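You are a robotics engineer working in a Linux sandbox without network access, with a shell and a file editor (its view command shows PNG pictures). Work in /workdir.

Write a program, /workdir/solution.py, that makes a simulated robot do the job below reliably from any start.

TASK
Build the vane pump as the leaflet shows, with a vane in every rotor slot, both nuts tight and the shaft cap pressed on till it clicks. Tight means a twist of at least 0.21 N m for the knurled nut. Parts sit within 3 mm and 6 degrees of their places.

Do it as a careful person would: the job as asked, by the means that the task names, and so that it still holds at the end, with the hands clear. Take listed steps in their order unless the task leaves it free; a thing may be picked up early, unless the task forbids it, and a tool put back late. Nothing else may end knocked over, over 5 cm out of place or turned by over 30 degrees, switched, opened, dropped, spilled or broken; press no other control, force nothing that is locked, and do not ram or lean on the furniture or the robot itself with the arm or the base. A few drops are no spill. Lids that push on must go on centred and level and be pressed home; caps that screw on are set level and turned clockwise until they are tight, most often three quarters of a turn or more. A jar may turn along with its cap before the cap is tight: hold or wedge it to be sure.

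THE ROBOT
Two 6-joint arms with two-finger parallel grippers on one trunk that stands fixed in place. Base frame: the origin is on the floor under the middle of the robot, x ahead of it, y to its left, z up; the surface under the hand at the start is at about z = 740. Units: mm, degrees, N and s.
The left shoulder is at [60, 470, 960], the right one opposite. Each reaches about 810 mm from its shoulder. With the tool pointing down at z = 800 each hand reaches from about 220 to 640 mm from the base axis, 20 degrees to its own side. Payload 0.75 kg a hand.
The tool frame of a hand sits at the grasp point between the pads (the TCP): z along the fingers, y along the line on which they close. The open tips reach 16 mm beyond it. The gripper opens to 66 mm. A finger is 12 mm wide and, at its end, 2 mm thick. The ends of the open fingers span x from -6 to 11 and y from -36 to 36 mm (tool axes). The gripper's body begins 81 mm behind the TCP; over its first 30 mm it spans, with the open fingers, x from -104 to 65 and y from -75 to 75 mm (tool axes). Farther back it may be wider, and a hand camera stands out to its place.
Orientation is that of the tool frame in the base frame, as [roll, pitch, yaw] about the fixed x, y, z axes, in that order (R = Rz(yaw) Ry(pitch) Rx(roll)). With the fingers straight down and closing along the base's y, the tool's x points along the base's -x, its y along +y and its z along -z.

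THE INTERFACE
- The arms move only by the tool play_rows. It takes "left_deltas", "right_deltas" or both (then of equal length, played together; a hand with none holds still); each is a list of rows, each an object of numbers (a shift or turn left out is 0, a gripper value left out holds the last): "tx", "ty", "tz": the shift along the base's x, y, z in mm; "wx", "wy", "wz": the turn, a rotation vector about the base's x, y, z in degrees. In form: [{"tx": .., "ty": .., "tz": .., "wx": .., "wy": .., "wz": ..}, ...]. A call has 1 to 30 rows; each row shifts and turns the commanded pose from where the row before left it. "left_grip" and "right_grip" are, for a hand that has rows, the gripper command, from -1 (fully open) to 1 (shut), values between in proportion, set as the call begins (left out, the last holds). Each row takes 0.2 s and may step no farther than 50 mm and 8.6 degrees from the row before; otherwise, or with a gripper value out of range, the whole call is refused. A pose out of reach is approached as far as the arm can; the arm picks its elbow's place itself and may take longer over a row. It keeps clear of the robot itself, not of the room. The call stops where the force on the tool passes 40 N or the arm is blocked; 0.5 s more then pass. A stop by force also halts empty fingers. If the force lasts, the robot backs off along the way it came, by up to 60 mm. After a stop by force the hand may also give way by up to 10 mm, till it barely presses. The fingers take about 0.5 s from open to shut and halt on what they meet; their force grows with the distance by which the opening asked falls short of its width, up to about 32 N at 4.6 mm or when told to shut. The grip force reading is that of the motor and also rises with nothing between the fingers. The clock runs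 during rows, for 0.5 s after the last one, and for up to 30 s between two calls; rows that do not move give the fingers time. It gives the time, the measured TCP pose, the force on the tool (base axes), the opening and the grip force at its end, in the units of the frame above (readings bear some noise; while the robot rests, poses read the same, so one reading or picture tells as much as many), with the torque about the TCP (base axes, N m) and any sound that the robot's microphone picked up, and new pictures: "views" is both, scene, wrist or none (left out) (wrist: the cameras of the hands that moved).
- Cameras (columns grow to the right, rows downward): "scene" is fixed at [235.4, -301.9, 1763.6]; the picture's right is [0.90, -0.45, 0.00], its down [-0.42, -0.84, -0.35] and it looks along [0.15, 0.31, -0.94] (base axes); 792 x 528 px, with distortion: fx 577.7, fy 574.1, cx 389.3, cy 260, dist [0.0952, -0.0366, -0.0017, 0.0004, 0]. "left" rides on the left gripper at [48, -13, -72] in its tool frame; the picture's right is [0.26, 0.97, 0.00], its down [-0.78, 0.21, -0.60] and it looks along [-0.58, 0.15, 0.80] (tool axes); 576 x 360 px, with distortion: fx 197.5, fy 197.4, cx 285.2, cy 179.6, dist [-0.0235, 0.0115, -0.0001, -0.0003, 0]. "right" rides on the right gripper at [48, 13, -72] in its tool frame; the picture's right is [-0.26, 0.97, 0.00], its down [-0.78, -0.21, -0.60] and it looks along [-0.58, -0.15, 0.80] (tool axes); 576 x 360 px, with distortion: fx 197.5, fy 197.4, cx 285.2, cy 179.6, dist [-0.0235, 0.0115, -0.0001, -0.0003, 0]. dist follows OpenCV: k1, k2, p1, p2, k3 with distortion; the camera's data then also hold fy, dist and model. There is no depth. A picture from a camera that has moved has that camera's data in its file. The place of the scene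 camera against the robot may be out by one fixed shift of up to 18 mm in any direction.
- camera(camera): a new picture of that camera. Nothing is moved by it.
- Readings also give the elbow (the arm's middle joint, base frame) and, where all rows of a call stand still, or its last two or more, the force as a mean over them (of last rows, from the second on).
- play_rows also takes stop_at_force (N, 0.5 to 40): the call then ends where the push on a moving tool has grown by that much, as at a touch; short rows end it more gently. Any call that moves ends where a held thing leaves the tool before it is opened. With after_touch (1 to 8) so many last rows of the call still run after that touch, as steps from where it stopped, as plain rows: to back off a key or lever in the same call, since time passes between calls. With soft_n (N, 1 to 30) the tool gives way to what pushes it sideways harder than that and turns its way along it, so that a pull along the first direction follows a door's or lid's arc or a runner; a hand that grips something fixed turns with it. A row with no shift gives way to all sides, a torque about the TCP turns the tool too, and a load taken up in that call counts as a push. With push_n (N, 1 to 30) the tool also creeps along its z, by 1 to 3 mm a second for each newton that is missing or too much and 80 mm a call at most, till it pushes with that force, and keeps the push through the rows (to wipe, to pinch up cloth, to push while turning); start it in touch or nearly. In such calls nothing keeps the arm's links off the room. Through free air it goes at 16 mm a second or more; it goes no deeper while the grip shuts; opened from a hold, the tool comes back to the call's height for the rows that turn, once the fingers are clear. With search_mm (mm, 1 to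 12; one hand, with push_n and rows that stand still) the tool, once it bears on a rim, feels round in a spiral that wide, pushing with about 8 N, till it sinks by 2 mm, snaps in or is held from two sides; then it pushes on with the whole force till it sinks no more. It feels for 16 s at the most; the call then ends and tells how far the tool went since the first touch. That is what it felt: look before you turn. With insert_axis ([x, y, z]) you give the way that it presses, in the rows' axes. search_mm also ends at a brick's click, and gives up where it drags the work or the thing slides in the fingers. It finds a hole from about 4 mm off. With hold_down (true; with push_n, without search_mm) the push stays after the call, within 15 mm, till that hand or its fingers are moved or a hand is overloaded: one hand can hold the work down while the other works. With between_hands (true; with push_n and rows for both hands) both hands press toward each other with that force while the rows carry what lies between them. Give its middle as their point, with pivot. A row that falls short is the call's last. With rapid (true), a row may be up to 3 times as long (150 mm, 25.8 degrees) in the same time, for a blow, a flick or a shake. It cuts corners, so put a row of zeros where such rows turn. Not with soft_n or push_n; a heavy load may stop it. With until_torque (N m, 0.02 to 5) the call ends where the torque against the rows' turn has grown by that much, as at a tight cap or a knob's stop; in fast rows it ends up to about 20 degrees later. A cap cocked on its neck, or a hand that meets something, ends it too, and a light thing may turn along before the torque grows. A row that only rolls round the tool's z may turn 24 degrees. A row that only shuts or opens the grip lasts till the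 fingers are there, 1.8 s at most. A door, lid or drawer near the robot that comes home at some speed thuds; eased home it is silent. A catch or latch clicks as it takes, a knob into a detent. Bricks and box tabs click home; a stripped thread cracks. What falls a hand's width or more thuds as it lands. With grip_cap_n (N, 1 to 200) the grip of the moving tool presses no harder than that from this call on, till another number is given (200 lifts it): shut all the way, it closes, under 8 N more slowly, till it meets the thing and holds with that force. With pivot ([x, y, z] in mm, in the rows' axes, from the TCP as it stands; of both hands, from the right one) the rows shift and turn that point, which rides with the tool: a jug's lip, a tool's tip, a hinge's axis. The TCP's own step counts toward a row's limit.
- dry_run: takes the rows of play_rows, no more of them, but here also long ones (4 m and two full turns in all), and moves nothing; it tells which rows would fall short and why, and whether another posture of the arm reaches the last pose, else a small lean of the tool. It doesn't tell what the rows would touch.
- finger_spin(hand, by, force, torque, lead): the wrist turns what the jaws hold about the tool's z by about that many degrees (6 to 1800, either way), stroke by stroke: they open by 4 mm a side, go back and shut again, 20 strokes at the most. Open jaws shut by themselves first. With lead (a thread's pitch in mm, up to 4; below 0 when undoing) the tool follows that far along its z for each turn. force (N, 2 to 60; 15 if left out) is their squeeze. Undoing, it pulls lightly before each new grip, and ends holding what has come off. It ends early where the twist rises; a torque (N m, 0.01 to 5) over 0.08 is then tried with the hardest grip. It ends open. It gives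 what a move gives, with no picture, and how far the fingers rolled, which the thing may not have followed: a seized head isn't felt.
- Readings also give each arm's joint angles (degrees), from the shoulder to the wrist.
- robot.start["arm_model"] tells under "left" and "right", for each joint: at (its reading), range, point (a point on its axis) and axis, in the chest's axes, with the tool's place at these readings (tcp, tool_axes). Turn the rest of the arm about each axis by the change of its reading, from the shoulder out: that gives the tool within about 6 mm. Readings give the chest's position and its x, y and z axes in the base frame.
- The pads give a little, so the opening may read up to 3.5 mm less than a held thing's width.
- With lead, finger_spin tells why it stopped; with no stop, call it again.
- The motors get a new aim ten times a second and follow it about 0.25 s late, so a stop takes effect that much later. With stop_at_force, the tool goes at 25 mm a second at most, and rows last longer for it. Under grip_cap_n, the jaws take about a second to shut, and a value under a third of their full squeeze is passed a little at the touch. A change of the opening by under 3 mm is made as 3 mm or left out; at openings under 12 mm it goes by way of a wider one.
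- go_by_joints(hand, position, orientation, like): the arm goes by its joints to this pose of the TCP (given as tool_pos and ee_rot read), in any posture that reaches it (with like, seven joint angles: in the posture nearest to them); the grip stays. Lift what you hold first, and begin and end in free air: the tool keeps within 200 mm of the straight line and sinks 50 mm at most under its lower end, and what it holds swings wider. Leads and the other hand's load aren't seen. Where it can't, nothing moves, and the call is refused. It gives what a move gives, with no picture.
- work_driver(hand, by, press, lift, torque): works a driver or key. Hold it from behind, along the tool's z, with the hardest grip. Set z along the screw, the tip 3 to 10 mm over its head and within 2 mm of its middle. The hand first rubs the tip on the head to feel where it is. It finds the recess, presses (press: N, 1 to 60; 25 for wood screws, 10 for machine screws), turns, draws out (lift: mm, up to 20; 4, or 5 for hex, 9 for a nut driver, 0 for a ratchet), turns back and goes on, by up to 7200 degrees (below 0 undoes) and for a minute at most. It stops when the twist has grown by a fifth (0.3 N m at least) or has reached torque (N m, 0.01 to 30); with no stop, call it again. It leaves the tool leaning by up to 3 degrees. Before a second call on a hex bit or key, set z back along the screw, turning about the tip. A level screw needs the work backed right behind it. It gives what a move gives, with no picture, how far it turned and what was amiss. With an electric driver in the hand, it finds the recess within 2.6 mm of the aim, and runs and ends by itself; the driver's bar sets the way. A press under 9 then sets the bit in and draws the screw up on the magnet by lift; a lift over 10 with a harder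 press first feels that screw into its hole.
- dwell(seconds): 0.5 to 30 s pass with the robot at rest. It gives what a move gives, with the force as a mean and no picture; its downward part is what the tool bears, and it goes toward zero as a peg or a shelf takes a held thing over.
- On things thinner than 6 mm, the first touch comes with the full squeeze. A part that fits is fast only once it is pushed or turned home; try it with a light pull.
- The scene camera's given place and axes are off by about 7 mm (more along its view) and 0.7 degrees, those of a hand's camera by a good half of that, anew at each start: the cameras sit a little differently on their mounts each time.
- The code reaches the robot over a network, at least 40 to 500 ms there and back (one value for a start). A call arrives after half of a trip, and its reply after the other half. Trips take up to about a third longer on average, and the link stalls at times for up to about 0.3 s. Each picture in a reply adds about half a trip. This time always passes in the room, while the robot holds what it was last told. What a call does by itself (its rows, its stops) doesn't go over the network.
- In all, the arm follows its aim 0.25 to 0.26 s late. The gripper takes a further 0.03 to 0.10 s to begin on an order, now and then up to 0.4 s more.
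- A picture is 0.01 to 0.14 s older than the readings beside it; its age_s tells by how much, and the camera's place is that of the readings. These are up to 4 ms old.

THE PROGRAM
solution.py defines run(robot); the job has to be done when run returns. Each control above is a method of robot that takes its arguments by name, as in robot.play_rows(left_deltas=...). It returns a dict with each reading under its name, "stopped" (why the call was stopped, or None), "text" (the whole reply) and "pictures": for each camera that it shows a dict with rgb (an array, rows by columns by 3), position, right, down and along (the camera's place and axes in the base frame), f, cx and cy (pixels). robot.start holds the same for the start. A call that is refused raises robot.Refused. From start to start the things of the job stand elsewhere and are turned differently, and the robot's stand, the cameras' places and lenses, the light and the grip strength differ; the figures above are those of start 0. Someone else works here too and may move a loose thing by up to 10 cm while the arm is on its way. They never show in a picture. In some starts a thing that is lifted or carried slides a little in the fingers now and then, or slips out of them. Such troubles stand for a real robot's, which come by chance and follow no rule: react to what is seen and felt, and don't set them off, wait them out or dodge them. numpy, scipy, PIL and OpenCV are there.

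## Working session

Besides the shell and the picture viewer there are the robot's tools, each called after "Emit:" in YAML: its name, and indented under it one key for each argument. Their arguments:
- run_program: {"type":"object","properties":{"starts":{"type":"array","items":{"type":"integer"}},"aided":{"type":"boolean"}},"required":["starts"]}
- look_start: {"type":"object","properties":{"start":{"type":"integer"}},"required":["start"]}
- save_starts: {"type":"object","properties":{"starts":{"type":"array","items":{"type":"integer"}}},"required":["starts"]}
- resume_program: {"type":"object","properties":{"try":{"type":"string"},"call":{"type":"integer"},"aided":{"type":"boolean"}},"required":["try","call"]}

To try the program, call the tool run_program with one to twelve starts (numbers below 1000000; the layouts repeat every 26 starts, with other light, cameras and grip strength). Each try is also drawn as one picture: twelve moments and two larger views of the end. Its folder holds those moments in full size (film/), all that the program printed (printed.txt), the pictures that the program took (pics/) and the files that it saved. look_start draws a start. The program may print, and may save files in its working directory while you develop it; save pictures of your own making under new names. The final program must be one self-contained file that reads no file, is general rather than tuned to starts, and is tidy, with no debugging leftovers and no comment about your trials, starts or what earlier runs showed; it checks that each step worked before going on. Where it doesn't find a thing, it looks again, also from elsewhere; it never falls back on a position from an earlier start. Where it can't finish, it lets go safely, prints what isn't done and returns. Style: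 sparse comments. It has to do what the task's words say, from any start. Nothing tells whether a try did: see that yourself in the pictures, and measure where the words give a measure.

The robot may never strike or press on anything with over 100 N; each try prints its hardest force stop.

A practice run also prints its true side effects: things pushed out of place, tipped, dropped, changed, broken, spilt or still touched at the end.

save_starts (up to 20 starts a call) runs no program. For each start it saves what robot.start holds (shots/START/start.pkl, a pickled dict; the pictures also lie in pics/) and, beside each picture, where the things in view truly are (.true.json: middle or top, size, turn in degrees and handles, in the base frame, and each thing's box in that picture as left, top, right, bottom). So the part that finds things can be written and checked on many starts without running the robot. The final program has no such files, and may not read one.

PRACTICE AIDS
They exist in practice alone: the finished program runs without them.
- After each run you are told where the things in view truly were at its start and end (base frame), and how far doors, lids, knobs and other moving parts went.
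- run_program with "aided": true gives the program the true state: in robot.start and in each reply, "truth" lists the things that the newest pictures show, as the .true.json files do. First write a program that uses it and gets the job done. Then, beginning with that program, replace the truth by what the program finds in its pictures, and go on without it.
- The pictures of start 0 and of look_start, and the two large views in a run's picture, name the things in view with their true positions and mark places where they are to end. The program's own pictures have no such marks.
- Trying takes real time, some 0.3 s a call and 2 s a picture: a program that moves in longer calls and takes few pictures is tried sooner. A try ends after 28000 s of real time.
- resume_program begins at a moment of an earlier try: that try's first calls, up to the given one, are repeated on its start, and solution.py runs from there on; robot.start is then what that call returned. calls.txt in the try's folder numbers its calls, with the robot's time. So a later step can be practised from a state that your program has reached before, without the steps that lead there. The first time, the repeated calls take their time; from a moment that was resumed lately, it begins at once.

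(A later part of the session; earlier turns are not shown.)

```bash
cd /workdir; ls; wc -l src/*.py my/*.py; cat my/build.sh; cat src/a_geom.py src/b_shape.py src/c_parts.py
```

```text
my
pics
runs
shots
solution.py
src
start0
   119 src/a_geom.py
   126 src/b_shape.py
   165 src/c_parts.py
   179 src/d_view.py
    62 src/e_kin.py
   316 src/f_world.py
   184 src/g_arm.py
   159 src/h_plan.py
   212 src/i_cell.py
   307 src/j_hands.py
   185 src/k_build.py
    54 my/arm0.py
    17 my/basepos.py
     7 my/crop.py
     3 my/dev.py
    59 my/fing.py
    93 my/hooks.py
    30 my/ideal.py
    63 my/kin.py
    17 my/mo.py
    13 my/mont.py
    25 my/t.py
    15 my/tab.py
    51 my/tools.py
    72 my/vis0.py
     6 my/x1.py
     7 my/x2.py
    60 my/x3.py
    10 my/x4.py
    54 my/x5.py
    17 my/x6.py
    22 my/x_cal.py
    16 my/x_noise.py
  2725 total
#!/bin/bash
# build.sh [experiment file]: dev build with hooks; no argument: the clean program
cd /workdir
if [ -z "$1" ]; then cat src/*.py > solution.py; else cat src/*.py my/hooks.py "$1" > solution.py; fi
python -c "import ast;ast.parse(open('/workdir/solution.py').read())"
"""Builds the vane pump: one hand carries and fits each part while the other watches it."""
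import collections
import dataclasses
import functools
import itertools

import cv2
import numpy as np
from scipy.optimize import linear_sum_assignment
from scipy.spatial import ConvexHull
from scipy.spatial.distance import cdist
from scipy.spatial.transform import Rotation

# ---------------------------------------------------------------- geometry (mm, degrees)

TABLE = 740.0
UP = np.array([0.0, 0.0, 1.0])
DEG = np.pi / 180
norm = np.linalg.norm


def rx(a):
    c, s = np.cos(a * DEG), np.sin(a * DEG)
    return np.array([[1, 0, 0], [0, c, -s], [0, s, c]])


def ry(a):
    c, s = np.cos(a * DEG), np.sin(a * DEG)
    return np.array([[c, 0, s], [0, 1, 0], [-s, 0, c]])


def rz(a):
    c, s = np.cos(a * DEG), np.sin(a * DEG)
    return np.array([[c, -s, 0], [s, c, 0], [0, 0, 1]])


def frame(p=(0, 0, 0), R=None):
    M = np.eye(4)
    M[:3, 3] = p
    if R is not None:
        M[:3, :3] = R
    return M


def flat(x=0.0, y=0.0, z=0.0, yaw=0.0):
    return frame((x, y, z), rz(yaw))


def inv(M):
    return frame(-M[:3, :3].T @ M[:3, 3], M[:3, :3].T)


def xf(M, P):
    return np.asarray(P, float) @ M[:3, :3].T + M[:3, 3]


def turn(w):
    return cv2.Rodrigues(np.asarray(w, float) * DEG)[0]


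def delta(A, B):
    """Shift and turn, in the outer axes, that take pose A to pose B."""
    w = cv2.Rodrigues(B[:3, :3] @ A[:3, :3].T)[0][:, 0] / DEG
    return np.concatenate([B[:3, 3] - A[:3, 3], w])


def moved(A, d):
    return frame(A[:3, 3] + d[:3], turn(d[3:]) @ A[:3, :3])


def nudge(d):
    return frame(d[:3], turn(d[3:]))


def local_delta(A, B):
    return delta(np.eye(4), inv(A) @ B)


def shifted(A, d):
    return frame(A[:3, 3] + d, A[:3, :3])


def raised(A, h):
    return shifted(A, UP * h)


def skew(v):
    return np.array([[0, -v[2], v[1]], [v[2], 0, -v[0]], [-v[1], v[0], 0]])


def adjoint(M):
    """Takes a small shift and turn in M's axes to the outer axes."""
    out = np.zeros((6, 6))
    out[:3, :3] = out[3:, 3:] = M[:3, :3]
    out[:3, 3:] = skew(M[:3, 3]) @ M[:3, :3] * DEG
    return out


def wrap(a, period=360):
    return (a + period / 2) % period - period / 2


def heading(v):
    return np.arctan2(v[1], v[0]) / DEG


def yaw_of(M):
    return heading(M[:3, 0])


def tilt_of(M):
    return np.arccos(np.clip(M[2, 2], -1, 1)) / DEG


def tool(p, azimuth, tilt):
    """Tool pose whose fingers point down and, by tilt, toward azimuth."""
    return frame(p, rz(azimuth) @ ry(-tilt) @ np.diag([-1.0, 1.0, -1.0]))


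# ---------------------------------------------------------------- shapes

SPACING = 2.0
FAN = np.arange(16) * np.pi / 8
FACES = np.vstack([np.c_[np.cos(FAN), np.sin(FAN), 0 * FAN], UP, -UP])


class Solid:
    """A convex body, A p <= b; inset is how far inside it its own edge samples may lie."""

    def __init__(self, A, b, centre, radius, inset=0.0):
        self.A, self.b, self.centre, self.radius, self.inset = A, b, np.asarray(centre, float), radius, inset

    def at(self, M, grow=0.0):
        A = self.A @ M[:3, :3].T
        return Solid(A, self.b + A @ M[:3, 3] + grow, xf(M, self.centre), self.radius + 2 * grow, self.inset)

    def distance(self, P):
        return (P @ self.A.T - self.b).max(-1)

    def hides(self, eye, P):
        rate = (P - eye) @ self.A.T
        t = (self.b - self.inset - 0.45 - self.A @ eye) / np.where(np.abs(rate) < 1e-9, 1e-9, rate)
        return np.where(rate < 0, t, 0).max(1).clip(0) < np.where(rate >= 0, t, 1).min(1).clip(None, 1)


def hidden(solids, eye, P):
    """Which of the points P lie behind any of the solids, seen from eye."""
    out = np.zeros(len(P), bool)
    if len(P) and solids:
        ray, c = P - eye, np.array([s.centre for s in solids]) - eye
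        along, length = c @ ray.T, (ray * ray).sum(1)
        t = np.clip(along / length, 0, 1)
        near = (c * c).sum(1)[:, None] - 2 * t * along + t * t * length < np.array([[s.radius ** 2] for s in solids])
        for k in np.flatnonzero(near.any(1)):
            i = np.flatnonzero(near[k] & ~out)
            out[i] = solids[k].hides(eye, P[i])
    return out


class Shape:
    """A thing as edge samples (to fit it), solids and skin points (for sight lines and clearance)."""

    def __init__(self):
        self.P, self.D, self.skin = np.zeros((0, 3)), np.zeros((0, 3)), np.zeros((0, 3))
        self.solids, self.drums = [], []

    def line(self, a, b):
        a, b = np.asarray(a, float), np.asarray(b, float)
        n = int(norm(b - a) / SPACING + 0.5)
        if n:
            self.P = np.vstack([self.P, a + np.outer((np.arange(n) + 0.5) / n, b - a)])
            self.D = np.vstack([self.D, np.tile((b - a) / norm(b - a), (n, 1))])
        return self

    def path(self, points):
            self.line(a, b)
        return self

    def arc(self, at, r, z, a0=0, a1=360, r2=None):
        r2 = r2 or r
        n = max(int((a1 - a0) * DEG * r / SPACING + 0.5), int((a1 - a0) / 30), 1)
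        a = (a0 + (np.arange(n) + 0.5) / n * (a1 - a0)) * DEG
        D = np.c_[-r * np.sin(a), r2 * np.cos(a), 0 * a]
        self.P = np.vstack([self.P, np.c_[at[0] + r * np.cos(a), at[1] + r2 * np.sin(a), 0 * a + z]])
        self.D = np.vstack([self.D, D / norm(D, axis=1)[:, None]])
        return self

    def loop(self, hx, hy, r, z, at=(0, 0)):
        x, y = at
        for k, (sx, sy) in enumerate(((1, 1), (-1, 1), (-1, -1), (1, -1))):
            if r > 1:
                self.arc((x + sx * (hx - r), y + sy * (hy - r)), r, z, 90 * k, 90 * k + 90)
        for s in (1, -1):
            self.line((x - hx + r, y + s * hy, z), (x + hx - r, y + s * hy, z))
            self.line((x + s * hx, y - hy + r, z), (x + s * hx, y + hy - r, z))
        return self

    def block(self, hx, hy, r, z0, z1, at=(0, 0), edges='tbs', bevel=0.0):
        """Upright block with round corners; edges names what shows of it: top, bottom, sides."""
        for name, z in (('t', z1 - bevel), ('b', z0 + bevel)):
            if name in edges:
                self.loop(hx - bevel, hy - bevel, max(r - bevel, 0), z, at)
        centre, hz = np.array([*at, (z0 + z1) / 2]), (z1 - z0) / 2
        A = FACES if r > 1 else FACES[[0, 4, 8, 12, 16, 17]]
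        self.solids.append(Solid(A, np.abs(A) @ (hx - r, hy - r, hz - r) + r + A @ centre, centre,
                                 norm([hx, hy, hz]), bevel))
        if 's' in edges:
            self.drums.append((centre, hx, hy, hz - bevel, r))
        rim = Shape().loop(hx, hy, r, 0, at).P[::2]
        levels = np.linspace(z1, z0, int(2 * hz / (6 if hx < 8 else 25)) + 2)
        self.skin = np.vstack([self.skin] + [rim + UP * z for z in levels])
        return self

    def rod(self, r, z0, z1, at=(0, 0), edges='tbs', bevel=0.0):
        return self.block(r, r, r, z0, z1, at, edges, bevel)

    def hull(self, points):
        points = np.array(points, float)
        planes = np.unique(ConvexHull(points).equations.round(3), axis=0)
        centre = (points.min(0) + points.max(0)) / 2
        self.solids.append(Solid(planes[:, :3], -planes[:, 3], centre, norm(points - centre, axis=1).max()))
        self.skin = np.vstack([self.skin, points])
        return self

    def outline(self, eye):
        """Edge samples, with the side outlines as they show from eye."""
        P, D = [self.P], [self.D]
        for centre, hx, hy, hz, r in self.drums:
            e = eye - centre
            n = max(int(2 * hz / SPACING), 1)
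            z = ((np.arange(n) + 0.5) / n * 2 - 1) * max(hz - 0.7, 0)
            for sx, sy in ((1, 1), (-1, 1), (-1, -1), (1, -1)):
                cx, cy = sx * (hx - r), sy * (hy - r)
                d = np.hypot(e[0] - cx, e[1] - cy)
                if d < r + 0.5:
                    continue
                for side in (1, -1):
                    a = np.arctan2(e[1] - cy, e[0] - cx) + side * np.arccos(r / d)
                    if np.cos(a) * sx >= 0 and np.sin(a) * sy >= 0:
                        P.append(centre + (cx + r * np.cos(a), cy + r * np.sin(a), 0) + np.outer(z, UP))
                        D.append(np.tile(UP, (n, 1)))
        return np.vstack(P), np.vstack(D)


# ---------------------------------------------------------------- the things of the job

STUDS = ((35, 13), (-35, -13))
DOWELS = ((-35, 13), (35, -13))
STUD_TOP = 61.0
BODY_TOP = TABLE + 62
OPEN = 66.0


class Hold:
    """A way to take a thing: across width, at x on its long axis, with the fingertips down to height.

    A spare hold only serves to move the thing to a handier place."""

    def __init__(self, width, height, azimuths=(0,), curved=False, x=0.0, tilts=(-40, 65), price=0.0, spare=False):
        self.width, self.height, self.azimuths, self.curved = width, height, np.array(azimuths), curved
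        self.x, self.tilts, self.price, self.spare = x, tilts, price, spare
        self.wide, self.loose = min(width + (12 if x else 18), OPEN), min(width + (7 if curved or width > 20 else 4.5), OPEN)


class Kind:
    """A kind of thing. Its frame stands at the middle of its foot; spots are points of its colour.

    It looks the same turned by period (0: round)."""

    def __init__(self, name, shape, colour, spots, period, weight=0.0, *holds):
        self.name, self.shape, self.colour, self.period = name, shape, colour, period
        self.spots, self.weight, self.holds = np.array(spots, float), weight, holds
        self.low, self.high = shape.skin.min(0), shape.skin.max(0)
        self.height = self.high[2]
        self.middle = (self.low + self.high) / 2
        self.radius = norm(self.high - self.middle)
        self.slant = max(3, 100 / self.radius)


def grid(xs, ys, zs):
    return list(itertools.product(xs, ys, zs))


def plate(height, bevel, bore=None, ports=False):
    s = Shape().block(48, 29, 15.5, 0, height, bevel=bevel)
    for z in (0, height):
        for stud, dowel in zip(STUDS, DOWELS):
            s.arc(stud, 4.4, z).arc(dowel, 3.2, z)
        if bore:
            s.arc((0, 0), bore[0], z, r2=bore[1])
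        for x, y, _ in grid((-15, 15), (-8.8, 8.8), [0] * ports):
            s.arc((x, y), 2.2, z)
    return s


def body():
    s = Shape().block(48, 29, 15.5, -10.5, 0, edges='ts', bevel=0.2).block(47, 28, 15, -47, -10.5, edges='')
    s.block(87.3, 57.2, 4.5, -62, -47, edges='t').block(71, 25, 10, -47, -38, edges='').arc((0, 0), 7.1, 0)
    for stud, dowel, side in zip(STUDS, DOWELS, (1, -1)):
        s.rod(3.8, 0, STUD_TOP - 1.5, stud, 's').rod(2.75, STUD_TOP - 1.5, STUD_TOP, stud, 't').arc(dowel, 3.05, 0)
        s.block(11, 5, 0, -35, -13, (19 * side, -34), edges='')
        s.path([(19.1 * side + 9.5 * np.cos(a), -39.7, 9.5 * np.sin(a) - 24.1) for a in np.arange(0, 361, 15) * DEG])
        s.path([(x * side, -29.1, z) for x, z in ((10.8, -2.8), (27.1, -2.8), (27.1, -10.4), (10.8, -10.4), (10.8, -2.8))])
    return s


def rotor():
    s = Shape().rod(21.5, 0, 22, edges='s', bevel=0.3)
    for k in range(6):
        M = flat(yaw=60 * k)
        s.arc((0, 0), 21.2, 21.7, 60 * k + 8, 60 * k + 52).arc((0, 0), 21.2, 0.3, 60 * k + 7, 60 * k + 53)
        s.path(xf(M, [(21, 2.5, 21.7), (9.5, 2.5, 21.7), (9.5, -2.5, 21.7), (21, -2.5, 21.7)]))
        s.path(xf(M, [(6.4, 3.6, 21.7), (6.4, -3.6, 21.7)]))
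        for side in (2.3, -2.3):
            s.path(xf(M, [(21.4, side, 1), (21.4, side, 21)]))
    return s


def shaft():
    s = Shape().rod(5.1, 0, 13, edges='bs').rod(7, 13, 30, bevel=0.3).rod(6.7, 30, 52, edges='s')
    return s.rod(5.8, 52, 94, edges='ts', bevel=0.5)


def board():
    s = Shape().block(124, 98, 0, 0, 10)
    for x in (-89, -41, 41, 89):
        s.block(4, 90, 0, 10, 18, (x, 0), edges='t')
    return s


def leaflet():
    corners = [(x, y, z) for x, z in ((0, 0), (149, 257)) for y in (-210, 210)]
    s = Shape().path([corners[k] for k in (0, 1, 3, 2, 0)]).hull(corners + [(200, -210, 0), (200, 210, 0)])
    s.skin = np.vstack([s.skin, s.P[::4]])
    return s


def plate_spots(z):
    return grid((-40, -24, 0, 24, 40), (-22, 22), [z]) + grid((-42, -28, 28, 42), [0], [z])


BASE = Kind('pump body', body(), 'dark', grid((-75, -40, 0, 40, 75), (-51, 49), [-47]) + grid((-80, 80), (-30, 0, 30), [-47]), 180)
TRAY = Kind('tray', Shape().block(110, 63, 5, 0, 26, bevel=0.3), 'blue',
            grid(range(-100, 101, 40), (-56, -20, 10, 56), [26]), 360)
BOARD = Kind('board', board(), 'wood', grid((-114, -65, -15, 15, 65, 114), (-92, -50, 0, 50, 92), [10]), 180)
LEAFLET = Kind('leaflet', leaflet(), 'paper', [(0.58 * z, y, z) for z in (8, 60, 120, 180) for y in range(-195, 196, 65)], 360)
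PIN = Kind('dowel pin', Shape().rod(3, 0, 56, bevel=0.35), 'metal', grid([0], [0], range(4, 56, 6)), 0, 0.1,
           Hold(6, 45, curved=True))
SHAFT = Kind('shaft', shaft(), 'metal', grid([0], [0], range(5, 94, 7)), 60, 0.5, Hold(11.6, 70, range(0, 60, 10), True))
ROTOR = Kind('rotor', rotor(), 'metal', [rz(30 + 60 * k) @ (15, 0, 22) for k in range(6)], 60, 1.5,
             Hold(43, 10, (-10, 0, 10), True))
VANE = Kind('vane', Shape().block(5.8, 2.1, 0, 0, 22, bevel=0.25), 'brown', grid((-3, 3), [0], (4, 11, 18)), 180, 0.0,
            Hold(4.2, 14), Hold(4.2, 16, (0, 180), x=4, price=0.4), Hold(11.6, 15, (90,), price=0.3))
BRONZE = Kind('bronze plate', plate(8, 0.3, (7.5, 7.5), True), 'bronze', plate_spots(8), 180, 2.0, Hold(58, 1))
RING = Kind('cam ring', plate(22, 0.3, (25.7, 22.6)), 'iron', grid((-42, -30, 30, 42), (-21, 0, 21), [22]), 180, 3.0,
            Hold(58, 8), Hold(24, 12, (90, -90), x=36, tilts=(-15, 20), price=1.5, spare=True))
STEEL = Kind('steel plate', plate(8, 0.3, (6.5, 6.5), True), 'grey', plate_spots(8), 180, 2.0, Hold(58, 1))
COVER = Kind('cover', plate(13, 0.6).rod(14.3, 13, 18.5, bevel=0.3).arc((0, 0), 5.9, 18.5), 'pale', plate_spots(13), 180, 1.5,
             Hold(58, 2.5), Hold(28.6, 13, range(0, 180, 20), True, tilts=(-30, 40), price=1.0, spare=True))
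NUT = Kind('nut', Shape().rod(14, 10, 22, bevel=0.6).rod(8.7, 0, 10, edges='bs').arc((0, 0), 4.1, 22), 'brass',
           grid((-8, 8), (-8, 8), [17]) + [(0, 0, 12)], 0, 0.3, Hold(28, 11.5, curved=True))
CAP = Kind('cap', Shape().rod(9, 0, 16, bevel=0.6), 'red', grid((-4, 4), (-4, 4), [10]), 0, 0.0, Hold(18, 5, curved=True))
PLATES = (BRONZE, RING, STEEL, COVER)

TRAY_PLACES = ([(PIN, flat(x, 39, 10)) for x in (-90, -50)] + [(SHAFT, flat(0, 39, 4)), (ROTOR, flat(70, 33, 26))]
               + [(VANE, flat(x, -43, 19, 90)) for x in range(-90, 91, 36)])
BOARD_PLACES = [(BRONZE, flat(65, -52, 18)), (STEEL, flat(65, 52, 18))]

# Colours as middle and spread of log(red / green), log(blue / green) and log(green).
COLOURS = {
    'blue': ((-0.42, 0.58, 4.4), (0.3, 0.25, 1.0)),
    'wood': ((0.3, -0.52, 4.8), (0.14, 0.25, 0.7)),
    'bronze': ((0.4, -0.8, 4.7), (0.17, 0.33, 0.8)),
    'brown': ((0.5, -0.4, 4.0), (0.24, 0.4, 0.9)),
    'brass': ((0.12, -0.9, 4.9), (0.14, 0.32, 0.8)),
    'red': ((1.1, -0.1, 4.1), (0.42, 0.25, 0.9)),
    'dark': ((0.0, 0.02, 3.5), (0.16, 0.16, 0.6)),
    'iron': ((-0.02, 0.02, 3.9), (0.16, 0.16, 0.7)),
    'grey': ((0.0, 0.02, 4.7), (0.12, 0.15, 0.55)),
    'pale': ((0.0, -0.03, 5.2), (0.1, 0.14, 0.45)),
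    'paper': ((0.02, -0.08, 5.3), (0.1, 0.13, 0.4)),
    'metal': ((-0.05, -0.03, 4.8), (0.16, 0.16, 0.8)),
}

# ---------------------------------------------------------------- the hand, in its tool frame

PINCH = np.array([3.1, 0.0, 12.0])
CAMERA = {'right': frame((48.3, 12.8, -72.3), Rotation.from_matrix(
    [[-0.2561, -0.7757, -0.5768], [0.9667, -0.2056, -0.1527], [0, -0.5967, 0.8025]]).as_matrix())}
CAMERA['left'] = np.diag([1, -1, 1, 1]) @ CAMERA['right'] @ np.diag([-1, 1, 1, 1])


@functools.lru_cache(None)
def hand_shape(opening):
    s = Shape()
    for side in (1, -1):
        def finger(points):
            return (np.array(points, float) + (0, opening / 2, 0)) * (1, side, 1)
        s.path(finger([(8.6, 3.3, 14.0), (17.7, 23.4, -32.0)])).path(finger([(-2.6, 0.2, 13.9), (-25.7, 6.7, -50.2)]))
        s.path(finger([(7.2, -0.05, 16.3), (-0.8, -0.05, 16.3)]))
        waist = grid((19.4, -22.3), (5.7, 27.2), [-40.5])
        tip = grid((8.1, -1.8), (0, 2.1), [16.3])
        s.hull(finger(np.vstack(np.linspace(tip, waist, 17))))
        s.hull(finger(waist + [(x, y, z) for x, z in ((29, -44), (36, -56), (35, -72), (20, -84), (-32, -65), (-28, -84))
                               for y in (6, 32)]))
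    s.hull(grid((-38, 38), (-80, 80), (-77, -130))).hull(grid((30, 69), (-30, 30), (-70, -116)))
    return s.hull(grid((-109, -30), (-30, 30), (-80, -160))).hull(grid((-40, 40), (-40, 40), (-130, -230)))
```

```bash
cd /workdir; cat src/h_plan.py
```

```text
# ---------------------------------------------------------------- clearance, ways and grips

FAR = 30.0
TILTS = np.arange(-40, 66, 5)


class Body:
    """Solids and skin points of several shapes in one frame."""

    def __init__(self, placed=(), grow=0.0):
        self.solids = [s.at(M, grow) for shape, M in placed for s in shape.solids]
        self.skin = np.vstack([np.zeros((0, 3))] + [xf(M, shape.skin) for shape, M in placed])
        self.grow = np.full(len(self.skin), grow)

    def __add__(self, other):
        both = Body()
        both.solids, both.skin = self.solids + other.solids, np.vstack([self.skin, other.skin])
        both.grow = np.r_[self.grow, other.grow]
        return both

    def clearance(self, poses, room):
        """How near this body comes to the table or to room, at each pose; FAR at the most."""
        R, p = poses[:, :3, :3], poses[:, :3, 3]
        skin = self.skin @ R.transpose(0, 2, 1) + p[:, None]
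        gap = np.minimum(skin[..., 2].min(1) - TABLE, FAR)
        low, high = skin.min((0, 1)) - FAR - 15, skin.max((0, 1)) + FAR + 15
        keep = ((room.skin > low) & (room.skin < high)).all(1)
        points, grow = room.skin[keep], room.grow[keep]
        for s in self.solids:
            i, j = np.nonzero(cdist(R @ s.centre + p, points) < s.radius + FAR)
            np.minimum.at(gap, i, s.distance(np.einsum('nk,nkj->nj', points[j] - p[i], R[i])) - grow[j])
        flat_skin = skin.reshape(-1, 3)
        for s in room.solids:
            if norm(np.clip(s.centre, low, high) - s.centre) < s.radius:
                i = np.flatnonzero(cdist(flat_skin, s.centre[None])[:, 0] < s.radius + FAR)
                np.minimum.at(gap, i // len(self.skin), s.distance(flat_skin[i]))
        return gap


def things_body(things):
    return Body([(t.kind.shape, t.pose()) for t in things])


def hand_body(opening, load=None, at=np.eye(4), grow=0.0):
    return Body([(hand_shape(round(opening)), at)] + ([(load.kind.shape, at @ load.M)] if load else []), grow)


def arm_body(arm, pose=None):
    """A hand with its load and forearm, and a margin, as something for the other hand to keep clear of."""
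    pose = arm.pose() if pose is None else pose
    _, _, points = chain(arm.name, np.nan_to_num(inverse(arm.name, pose)))
    forearm = Shape().hull([p + c for p in points[2:4] for c in grid(*[(-36, 36)] * 3)])
    return hand_body(arm.hand.opening, arm.load, pose, 12) + Body([(forearm, np.eye(4))], 12)


def crowding(gap, least, ample):
    return np.where(gap < least, np.inf, np.maximum(1 - (gap - least) / (ample - least), 0) ** 2)


def pinches(azimuths, height):
    """Tool poses, by azimuth and tilt, that pinch the z axis with the fingertips down to height."""
    poses = np.array([[tool((0, 0, 0), a, t) for t in TILTS] for a in azimuths])
    lowest = (poses[..., 2, :3] @ np.array([(8.1, 0, 16.3), (-1.8, 0, 16.3)]).T).min(-1)
    poses[..., :3, 3] = -poses[..., :3, :3] @ PINCH
    poses[..., 2, 3] = height - lowest
    return poses


@functools.lru_cache(None)
def grip_poses(kind, hold):
    """A hold as tool poses in the thing's frame, by like side, azimuth on that side and tilt."""
    return np.array([flat(yaw=side) @ flat(hold.x) @ pinches(hold.azimuths, hold.height)
                     for side in range(0, 360, kind.period or 10)])


def skews(kind, hold):
    """Small turns by which the open fingers may stand askew to a plate, which they then square up: price, turn."""
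    angles = grid((0, 5, -5), (0, 8, -8), [0]) if kind in PLATES and not hold.spare else [(0, 0, 0)]
    return [(abs(roll) / 10 + abs(yaw) / 20, frame(kind.middle, rz(yaw) @ rx(roll)) @ frame(-kind.middle))
            for roll, yaw, _ in angles]


def pose_costs(hand, poses, rise, room=None, first=None, then=None):
    """How awkward it is to come down by rise to each tool pose, with the fingers at one opening and then at another."""
    shape, poses = poses.shape[:-2], poses.reshape(-1, 4, 4)
    above, near = (poses + frame(shift) - np.eye(4) for shift in (rise, 1.5 * UP))
    q, q_above = inverse(hand, poses), inverse(hand, above)
    cost = np.maximum(strain(q), strain(q_above)) + 0.4 * (poses[:, 2, 2] + 1)
    cost += 0.1 * (np.nan_to_num(q[:, 5]) / 90) ** 2 + np.where(np.abs(q - q_above).max(1) < 60, 0, np.inf)
    if room is not None:
        for opening, at, least, ample, weight in ((first, near, -0.5, 4, 3), (then, near, -2.5, 3, 1), (first, above, 1, 10, 0.7)):
            i = np.flatnonzero(cost < np.inf)
            if len(i):
                cost[i] += weight * crowding(hand_body(opening).clearance(at[i], room), least, ample)
    return cost.reshape(shape)


def joint_path(corners, pace=1.0):
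    path = []
    for a, b in zip(corners, corners[1:]):
        n = int(np.max(np.abs(b - a) / JOINT_PACE / pace)) + 1
        path += [a + (b - a) * (k + 1) / n for k in range(n)]
    return path


def find_way(arm, goal, room):
    """Corners, in joint angles, of a clear way to goal; None if there is none."""
    a, b = arm.hand.joints(), inverse(arm.name, goal)
    if np.isnan(b).any():
        return None
    body = hand_body(max(arm.hand.opening, arm.asked), arm.load)
    ends = body.clearance(np.array([arm.pose(), goal]), room)

    def lifted(q, height, back=0):
        pose = forward(arm.name, q)
        inward = (shoulder(arm.name) - pose[:3, 3]) * (1, 1, 0)
        for more in (0, 15, 40):
            up = inverse(arm.name, shifted(pose, UP * height + inward / norm(inward) * (back + more)))
            if strain(up) < np.inf and np.abs(up - q).max() < 70:
                return up
        return q - (0, height / 10, 0, 0, 0, 0)

    home = inverse(arm.name, home_pose(arm.name))
    ways = [[a, b]]
    for height, back in ((25, 0), (55, 0), (40, 50), (90, 0), (90, 60), (140, 20), (60, 120), (160, 100)):
        up_a, up_b = lifted(a, height, back), lifted(b, height, back)
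        ways += [[a, up_a, b], [a, up_b, b], [a, up_a, up_b, b]]
    for height in (30, 70, 130):
        ways += [[a, lifted(a, height), home, lifted(b, height), b]]
    best = (-5.0, None)
    for corners in sorted(ways, key=lambda w: len(joint_path(w))):
        poses = np.array([forward(arm.name, q) for q in [a] + joint_path(corners, 0.4)])
        went = np.r_[0, np.cumsum(norm(np.diff(poses[:, :3, 3], axis=0), axis=1))]
        need = np.minimum(np.minimum(ends[0] + 0.2 * went, ends[1] + 0.2 * (went[-1] - went)) - 1, 20)
        spare = (body.clearance(poses, room) - need).min()
        if spare > 0:
            return corners
        best = max(best, (spare, corners), key=lambda c: c[0])
    return best[1]


def home_pose(hand):
    return tool((300, 400 * SIDES[hand], 1000), -15 * SIDES[hand], -5)


def aside_pose(hand):
    return tool((230, 640 * SIDES[hand], 1020), 42 * SIDES[hand], -10)


def viewpoints(hand, target, distances, elevations, aims=(11, 24)):
    """Tool poses from which the hand's camera has target clear of its fingers."""
    poses = []
    for azimuth, elevation, aim, distance in itertools.product(range(0, 360, 15), elevations, aims, distances):
        pose = tool((0, 0, 0), azimuth, 90 - elevation - aim)
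        eye = target - rz(azimuth) @ ry(elevation) @ (distance, 0, 0)
        poses.append(shifted(pose, eye - xf(pose, CAMERA[hand][:3, 3])))
    return np.array(poses)
```

```bash
cd /workdir; cat src/k_build.py
```

```text
# ---------------------------------------------------------------- the pump, step by step

SWEEP = np.arange(0, 360, 10)
STROKES = range(-150, -20, 20)
NUT_SEAT, CAP_SEAT, PITCH = 51.0, 62.0, 1.25


class Builder(Fitter):
    slots = None

    def stroke(self, thing, axis, grips, angles, arms=None):
        """The easiest turn of a thing by the first of angles that suits: cost, arm, first grip, angle.

        grips are tool poses on the axis, by azimuth and tilt."""
        width, best = thing.kind.holds[0].width, (np.inf, None, None, 0)
        for arm in arms or self.arms.values():
            cost = pose_costs(arm.name, axis @ grips, 35 * UP, self.room(thing), width + 14, width) + grips[..., 2, 0].clip(0)
            roll = inverse(arm.name, axis @ grips)[..., [3, 5]]
            for k, angle in enumerate(angles):
                steps = [int(np.sign(angle)) * n for n in range(int(abs(angle) / 10 + 0.9) + 1)]
                total = np.max([np.roll(cost, -n, 0) for n in steps], 0) + 0.15 * k
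                jumps = np.nan_to_num(np.abs(np.diff([np.roll(roll, -n, 0) for n in steps], axis=0))).max((0, -1), initial=0)
                total += np.where(jumps < 45, (jumps / 45) ** 2, np.inf)
                i = np.unravel_index(total.argmin(), total.shape)
                best = min(best, (total[i], arm, grips[i], angle), key=lambda b: b[0])
        return best

    def wind(self, arm, axis, start, angle, free=False, step=8.0, **options):
        """Takes the tool from the pose start round a vertical axis."""
        n = int(abs(angle) / step) + 1
        path = inverse(arm.name, np.array([axis @ flat(yaw=angle * k / n) @ inv(axis) @ start for k in range(1, n + 1)]))
        if np.isnan(path).any():
            raise Trouble(f'the {arm.name} hand cannot make the turn')
        return arm.follow(path, free, **options)

    def take_hold(self, thing, axis, grip, angle, arm, width):
        """Brings the open fingers round a thing that is to be turned, and returns the hands that watch."""
        self.travel(arm, raised(axis.pose() @ grip, 26))
        eyes = self.watch(arm, xf(axis.pose() @ grip, PINCH), [axis.pose() @ flat(yaw=angle * k) @ grip for k in (0.5, 0, 1)])
        self.look([arm], self.base)
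        arm.line(axis.pose() @ grip, 7, wait=2, **arm.fingers(width + 14))
        self.look([arm], self.base)
        arm.trim(axis.pose() @ grip, across=1.3, height=2)
        return eyes

    def turn_rotor(self, yaw):
        """Turns the rotor, by the top of its shaft, to a yaw on the body."""
        def missing():
            return wrap(yaw - yaw_of(self.rotor.M))

        axis, width = Seat(self.base, flat()), SHAFT.holds[0].width
        _, arm, grip, angle = self.stroke(self.shaft, axis.pose(), pinches(SWEEP, 60), [missing() + 5 * np.sign(missing())])
        if not arm:
            raise Trouble('no hand can turn the shaft')
        eyes = self.take_hold(self.shaft, axis, grip, angle, arm, width)
        arm.grip(0, 4)
        for _ in range(4 * arm.spans(width)):
            start = arm.pose()
            self.wind(arm, axis.pose(), start, missing())
            for part in (self.rotor, self.shaft):
                part.M = part.M @ flat(yaw=delta(start, arm.pose())[5])
            self.rotor.doubt((0.1, 0.1, 0, 0, 0, 4))
            self.look(eyes, self.base)
            log('   rotor', S([yaw_of(self.rotor.M), yaw_of(self.shaft.M), missing()]), '%.2f' % self.rotor.score, true_of('slotted rotor', self.rotor.middle()))
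            if abs(missing()) < 2.5:
                break
        self.release(arm, width + 12)
        arm.line(raised(arm.pose(), 30), 8)
        if abs(missing()) > 5:
            raise Trouble('the rotor has not turned as far as it should')

    def slot(self, k):
        """The seat of a vane, which may enter leaning so that the fingers miss the shaft and the studs."""
        R = rz(60 * k)
        roomy = abs(wrap(yaw_of(self.rotor.M) + 60 * k, 180)) < 30
        ways = [(abs(side) / 15 + out / 25 + abs(yaw) / 15 + 0.3 * (end > 13), R @ (side, out, yaw), end)
                for side, out, yaw in grid((0, 6, -6), (0, 7, 14)[:2 + roomy], (0, 4, -4))
                for end in (13, 17) if end > 13 or not side and out < 8 * roomy + 1]
        return Seat(self.rotor, frame(R @ (16.6 if roomy else 16.1, 0, 0), R), (22,), 13, R @ (0.25, 0, 0), ways=ways)

    def share_slots(self):
        """Gives each vane the slot that it is most easily taken to."""
        costs = np.zeros((6, 6))
        for k in range(6):
            places = self.places(self.vanes[0], self.slot(k))
            costs[:, k] = [min(self.plan(vane, self.slot(k), places).cost, 4) for vane in self.vanes]
        log(costs.round(1))
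        self.slots = dict(zip(self.vanes, linear_sum_assignment(costs)[1]))

    def fit_vane(self, vane):
        if not self.slots:
            self.share_slots()
        self.fit(vane, self.slot(self.slots[vane]))

    def start_nut(self, nut, stud):
        """Sets a nut on the tip of its stud and gives it the first turn."""
        arm, seat = self.fetch(nut, Seat(self.base, flat(*stud, STUD_TOP - 2), (2,), -1))
        _, _, grip, angle = self.stroke(nut, seat.pose(), np.array([[flat(yaw=a) @ inv(nut.M)] for a in SWEEP]), STROKES, [arm])
        if angle:
            seat = seat.turned(grip @ nut.M)
        eyes = self.line_up(arm, seat, [seat.pose() @ flat(yaw=angle * k) @ inv(nut.M) for k in (0.5, 1)])
        self.lower(seat, eyes)
        self.wind(arm, seat.pose(), self.above(arm, seat, 0), angle, push=2)
        self.let_go(seat, eyes)

    def tighten(self, nut):
        """Runs a nut down its stud, stroke by stroke, until it is tight."""
        axis, hold = Seat(self.base, flat(*nut.M[:2, 3])), NUT.holds[0]
        grips = pinches(SWEEP, hold.height + 0.5)
        _, arm, grip, angle = self.stroke(nut, axis.pose(NUT_SEAT), grips, STROKES)
        if not arm:
            raise Trouble('no hand can turn the nut')
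        log('stroke', arm.name, angle)
        eyes = self.take_hold(nut, axis, raised(grip, nut.M[2, 3]), angle, arm, hold.width)
        turned = tight = 0
        for k in range(int(4200 / -angle)):
            start = axis.pose(nut.M[2, 3]) @ grip
            reply = self.wind(arm, axis.pose(), start, angle, push=2.0 * (turned < 300), wait=3, **arm.fingers(0))
            turned -= angle
            mz = reply[arm.name + '_moment'][2]
            log('   NUT', k, 'z %.1f' % nut.M[2, 3], 'o %.1f' % arm.hand.opening, 'short %.1f' % delta(axis.pose() @ flat(yaw=angle) @ grip, arm.pose())[5], S(reply[arm.name + '_moment'], 2), S(reply[arm.name + '_force'], 0), true_of('knurled nut', nut.middle()))
            nut.M[2, 3] = max(nut.M[2, 3] + PITCH * angle / 360, NUT_SEAT)
            tight += mz > 0.3
            if tight > 1:
                break
            self.wind(arm, axis.pose(), axis.pose(nut.M[2, 3]) @ flat(yaw=angle) @ grip, -angle, True, wait=3, **arm.fingers(hold.width + 14))
            if k % 4 == 1 or nut.M[2, 3] < NUT_SEAT + 1.5:
                nut.doubt((0.1, 0.1, 0.7, 0.2, 0.2, 0))
                self.look(eyes[:1 + (k % 4 == 1)], self.base)
                log('      seen %.1f' % nut.M[2, 3], '%.2f' % nut.score, true_of('knurled nut', nut.middle()))
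        self.release(arm, hold.width + 14)
        arm.line(raised(arm.pose(), 40), 8)
        self.look(eyes, self.base)

    def fit_cap(self, cap):
        """Sets the cap on the shaft and presses it down till it clicks."""
        arm, seat = self.fetch(cap, Seat(self.base, flat(z=CAP_SEAT), (10,), 4))
        eyes = self.line_up(arm, seat)
        self.clicked = False
        self.lower(seat, eyes)
        for push in (5, 9, 13, 17, 22, 27):
            if self.clicked:
                break
            arm.line(self.above(arm, seat, 0), 2, free=False, push=push)
            self.see_load(eyes, self.base, jolt=3)
            log('   CAP', push, S(seat.offset(cap)))
        self.let_go(seat, eyes)
        if not self.clicked:
            raise Trouble('the cap has not clicked')

    def steps(self):
        """The leaflet's steps: what each is called, its part, and what does it."""
        def fit(thing, z, entries, end=0):
            return f'the {thing.kind.name}', thing, lambda: self.fit(thing, Seat(self.base, flat(z=z), entries, end))

        def fit_pin(k):
            near, seat = (Seat(self.base, flat(*DOWELS[i], -12), (12,), 6) for i in (1, k))
            if self.plan(self.pins[k], seat).cost > EASY and not k and self.pins[k].parent is not self.base:
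                self.fit(self.pins[k], near)
            self.fit(self.pins[k], seat)

        def fit_nut(nut, stud):
            if nut.parent is not self.base:
                self.start_nut(nut, stud)
            self.tighten(nut)

        return ([(f'dowel pin {k + 1}', self.pins[k], functools.partial(fit_pin, k)) for k in (0, 1)]
                + [fit(self.bronze, 0, (61, 44)), fit(self.shaft, -22, (30, 17, 13), 4), fit(self.rotor, 8, (64, 22)),
                   fit(self.ring, 8, (53, 36, 22))]
                + [(f'vane {k + 1}', v, functools.partial(self.fit_vane, v)) for k, v in enumerate(self.vanes)]
                + [fit(self.steel, 30, (42, 31, 14)), fit(self.cover, 38, (34, 23, 6))]
                + [(f'nut {k + 1}', n, functools.partial(fit_nut, n, STUDS[k])) for k, n in enumerate(self.nuts)]
                + [('the cap', self.cap, functools.partial(self.fit_cap, self.cap))])

    def do(self, name, thing, step):
        for tries_left in range(4, -1, -1):
            try:
                return step()
            except Trouble as trouble:
                print(f'{name}: {trouble}')
                if not tries_left or isinstance(trouble, Lost):
                    raise
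                self.recover(thing)
```

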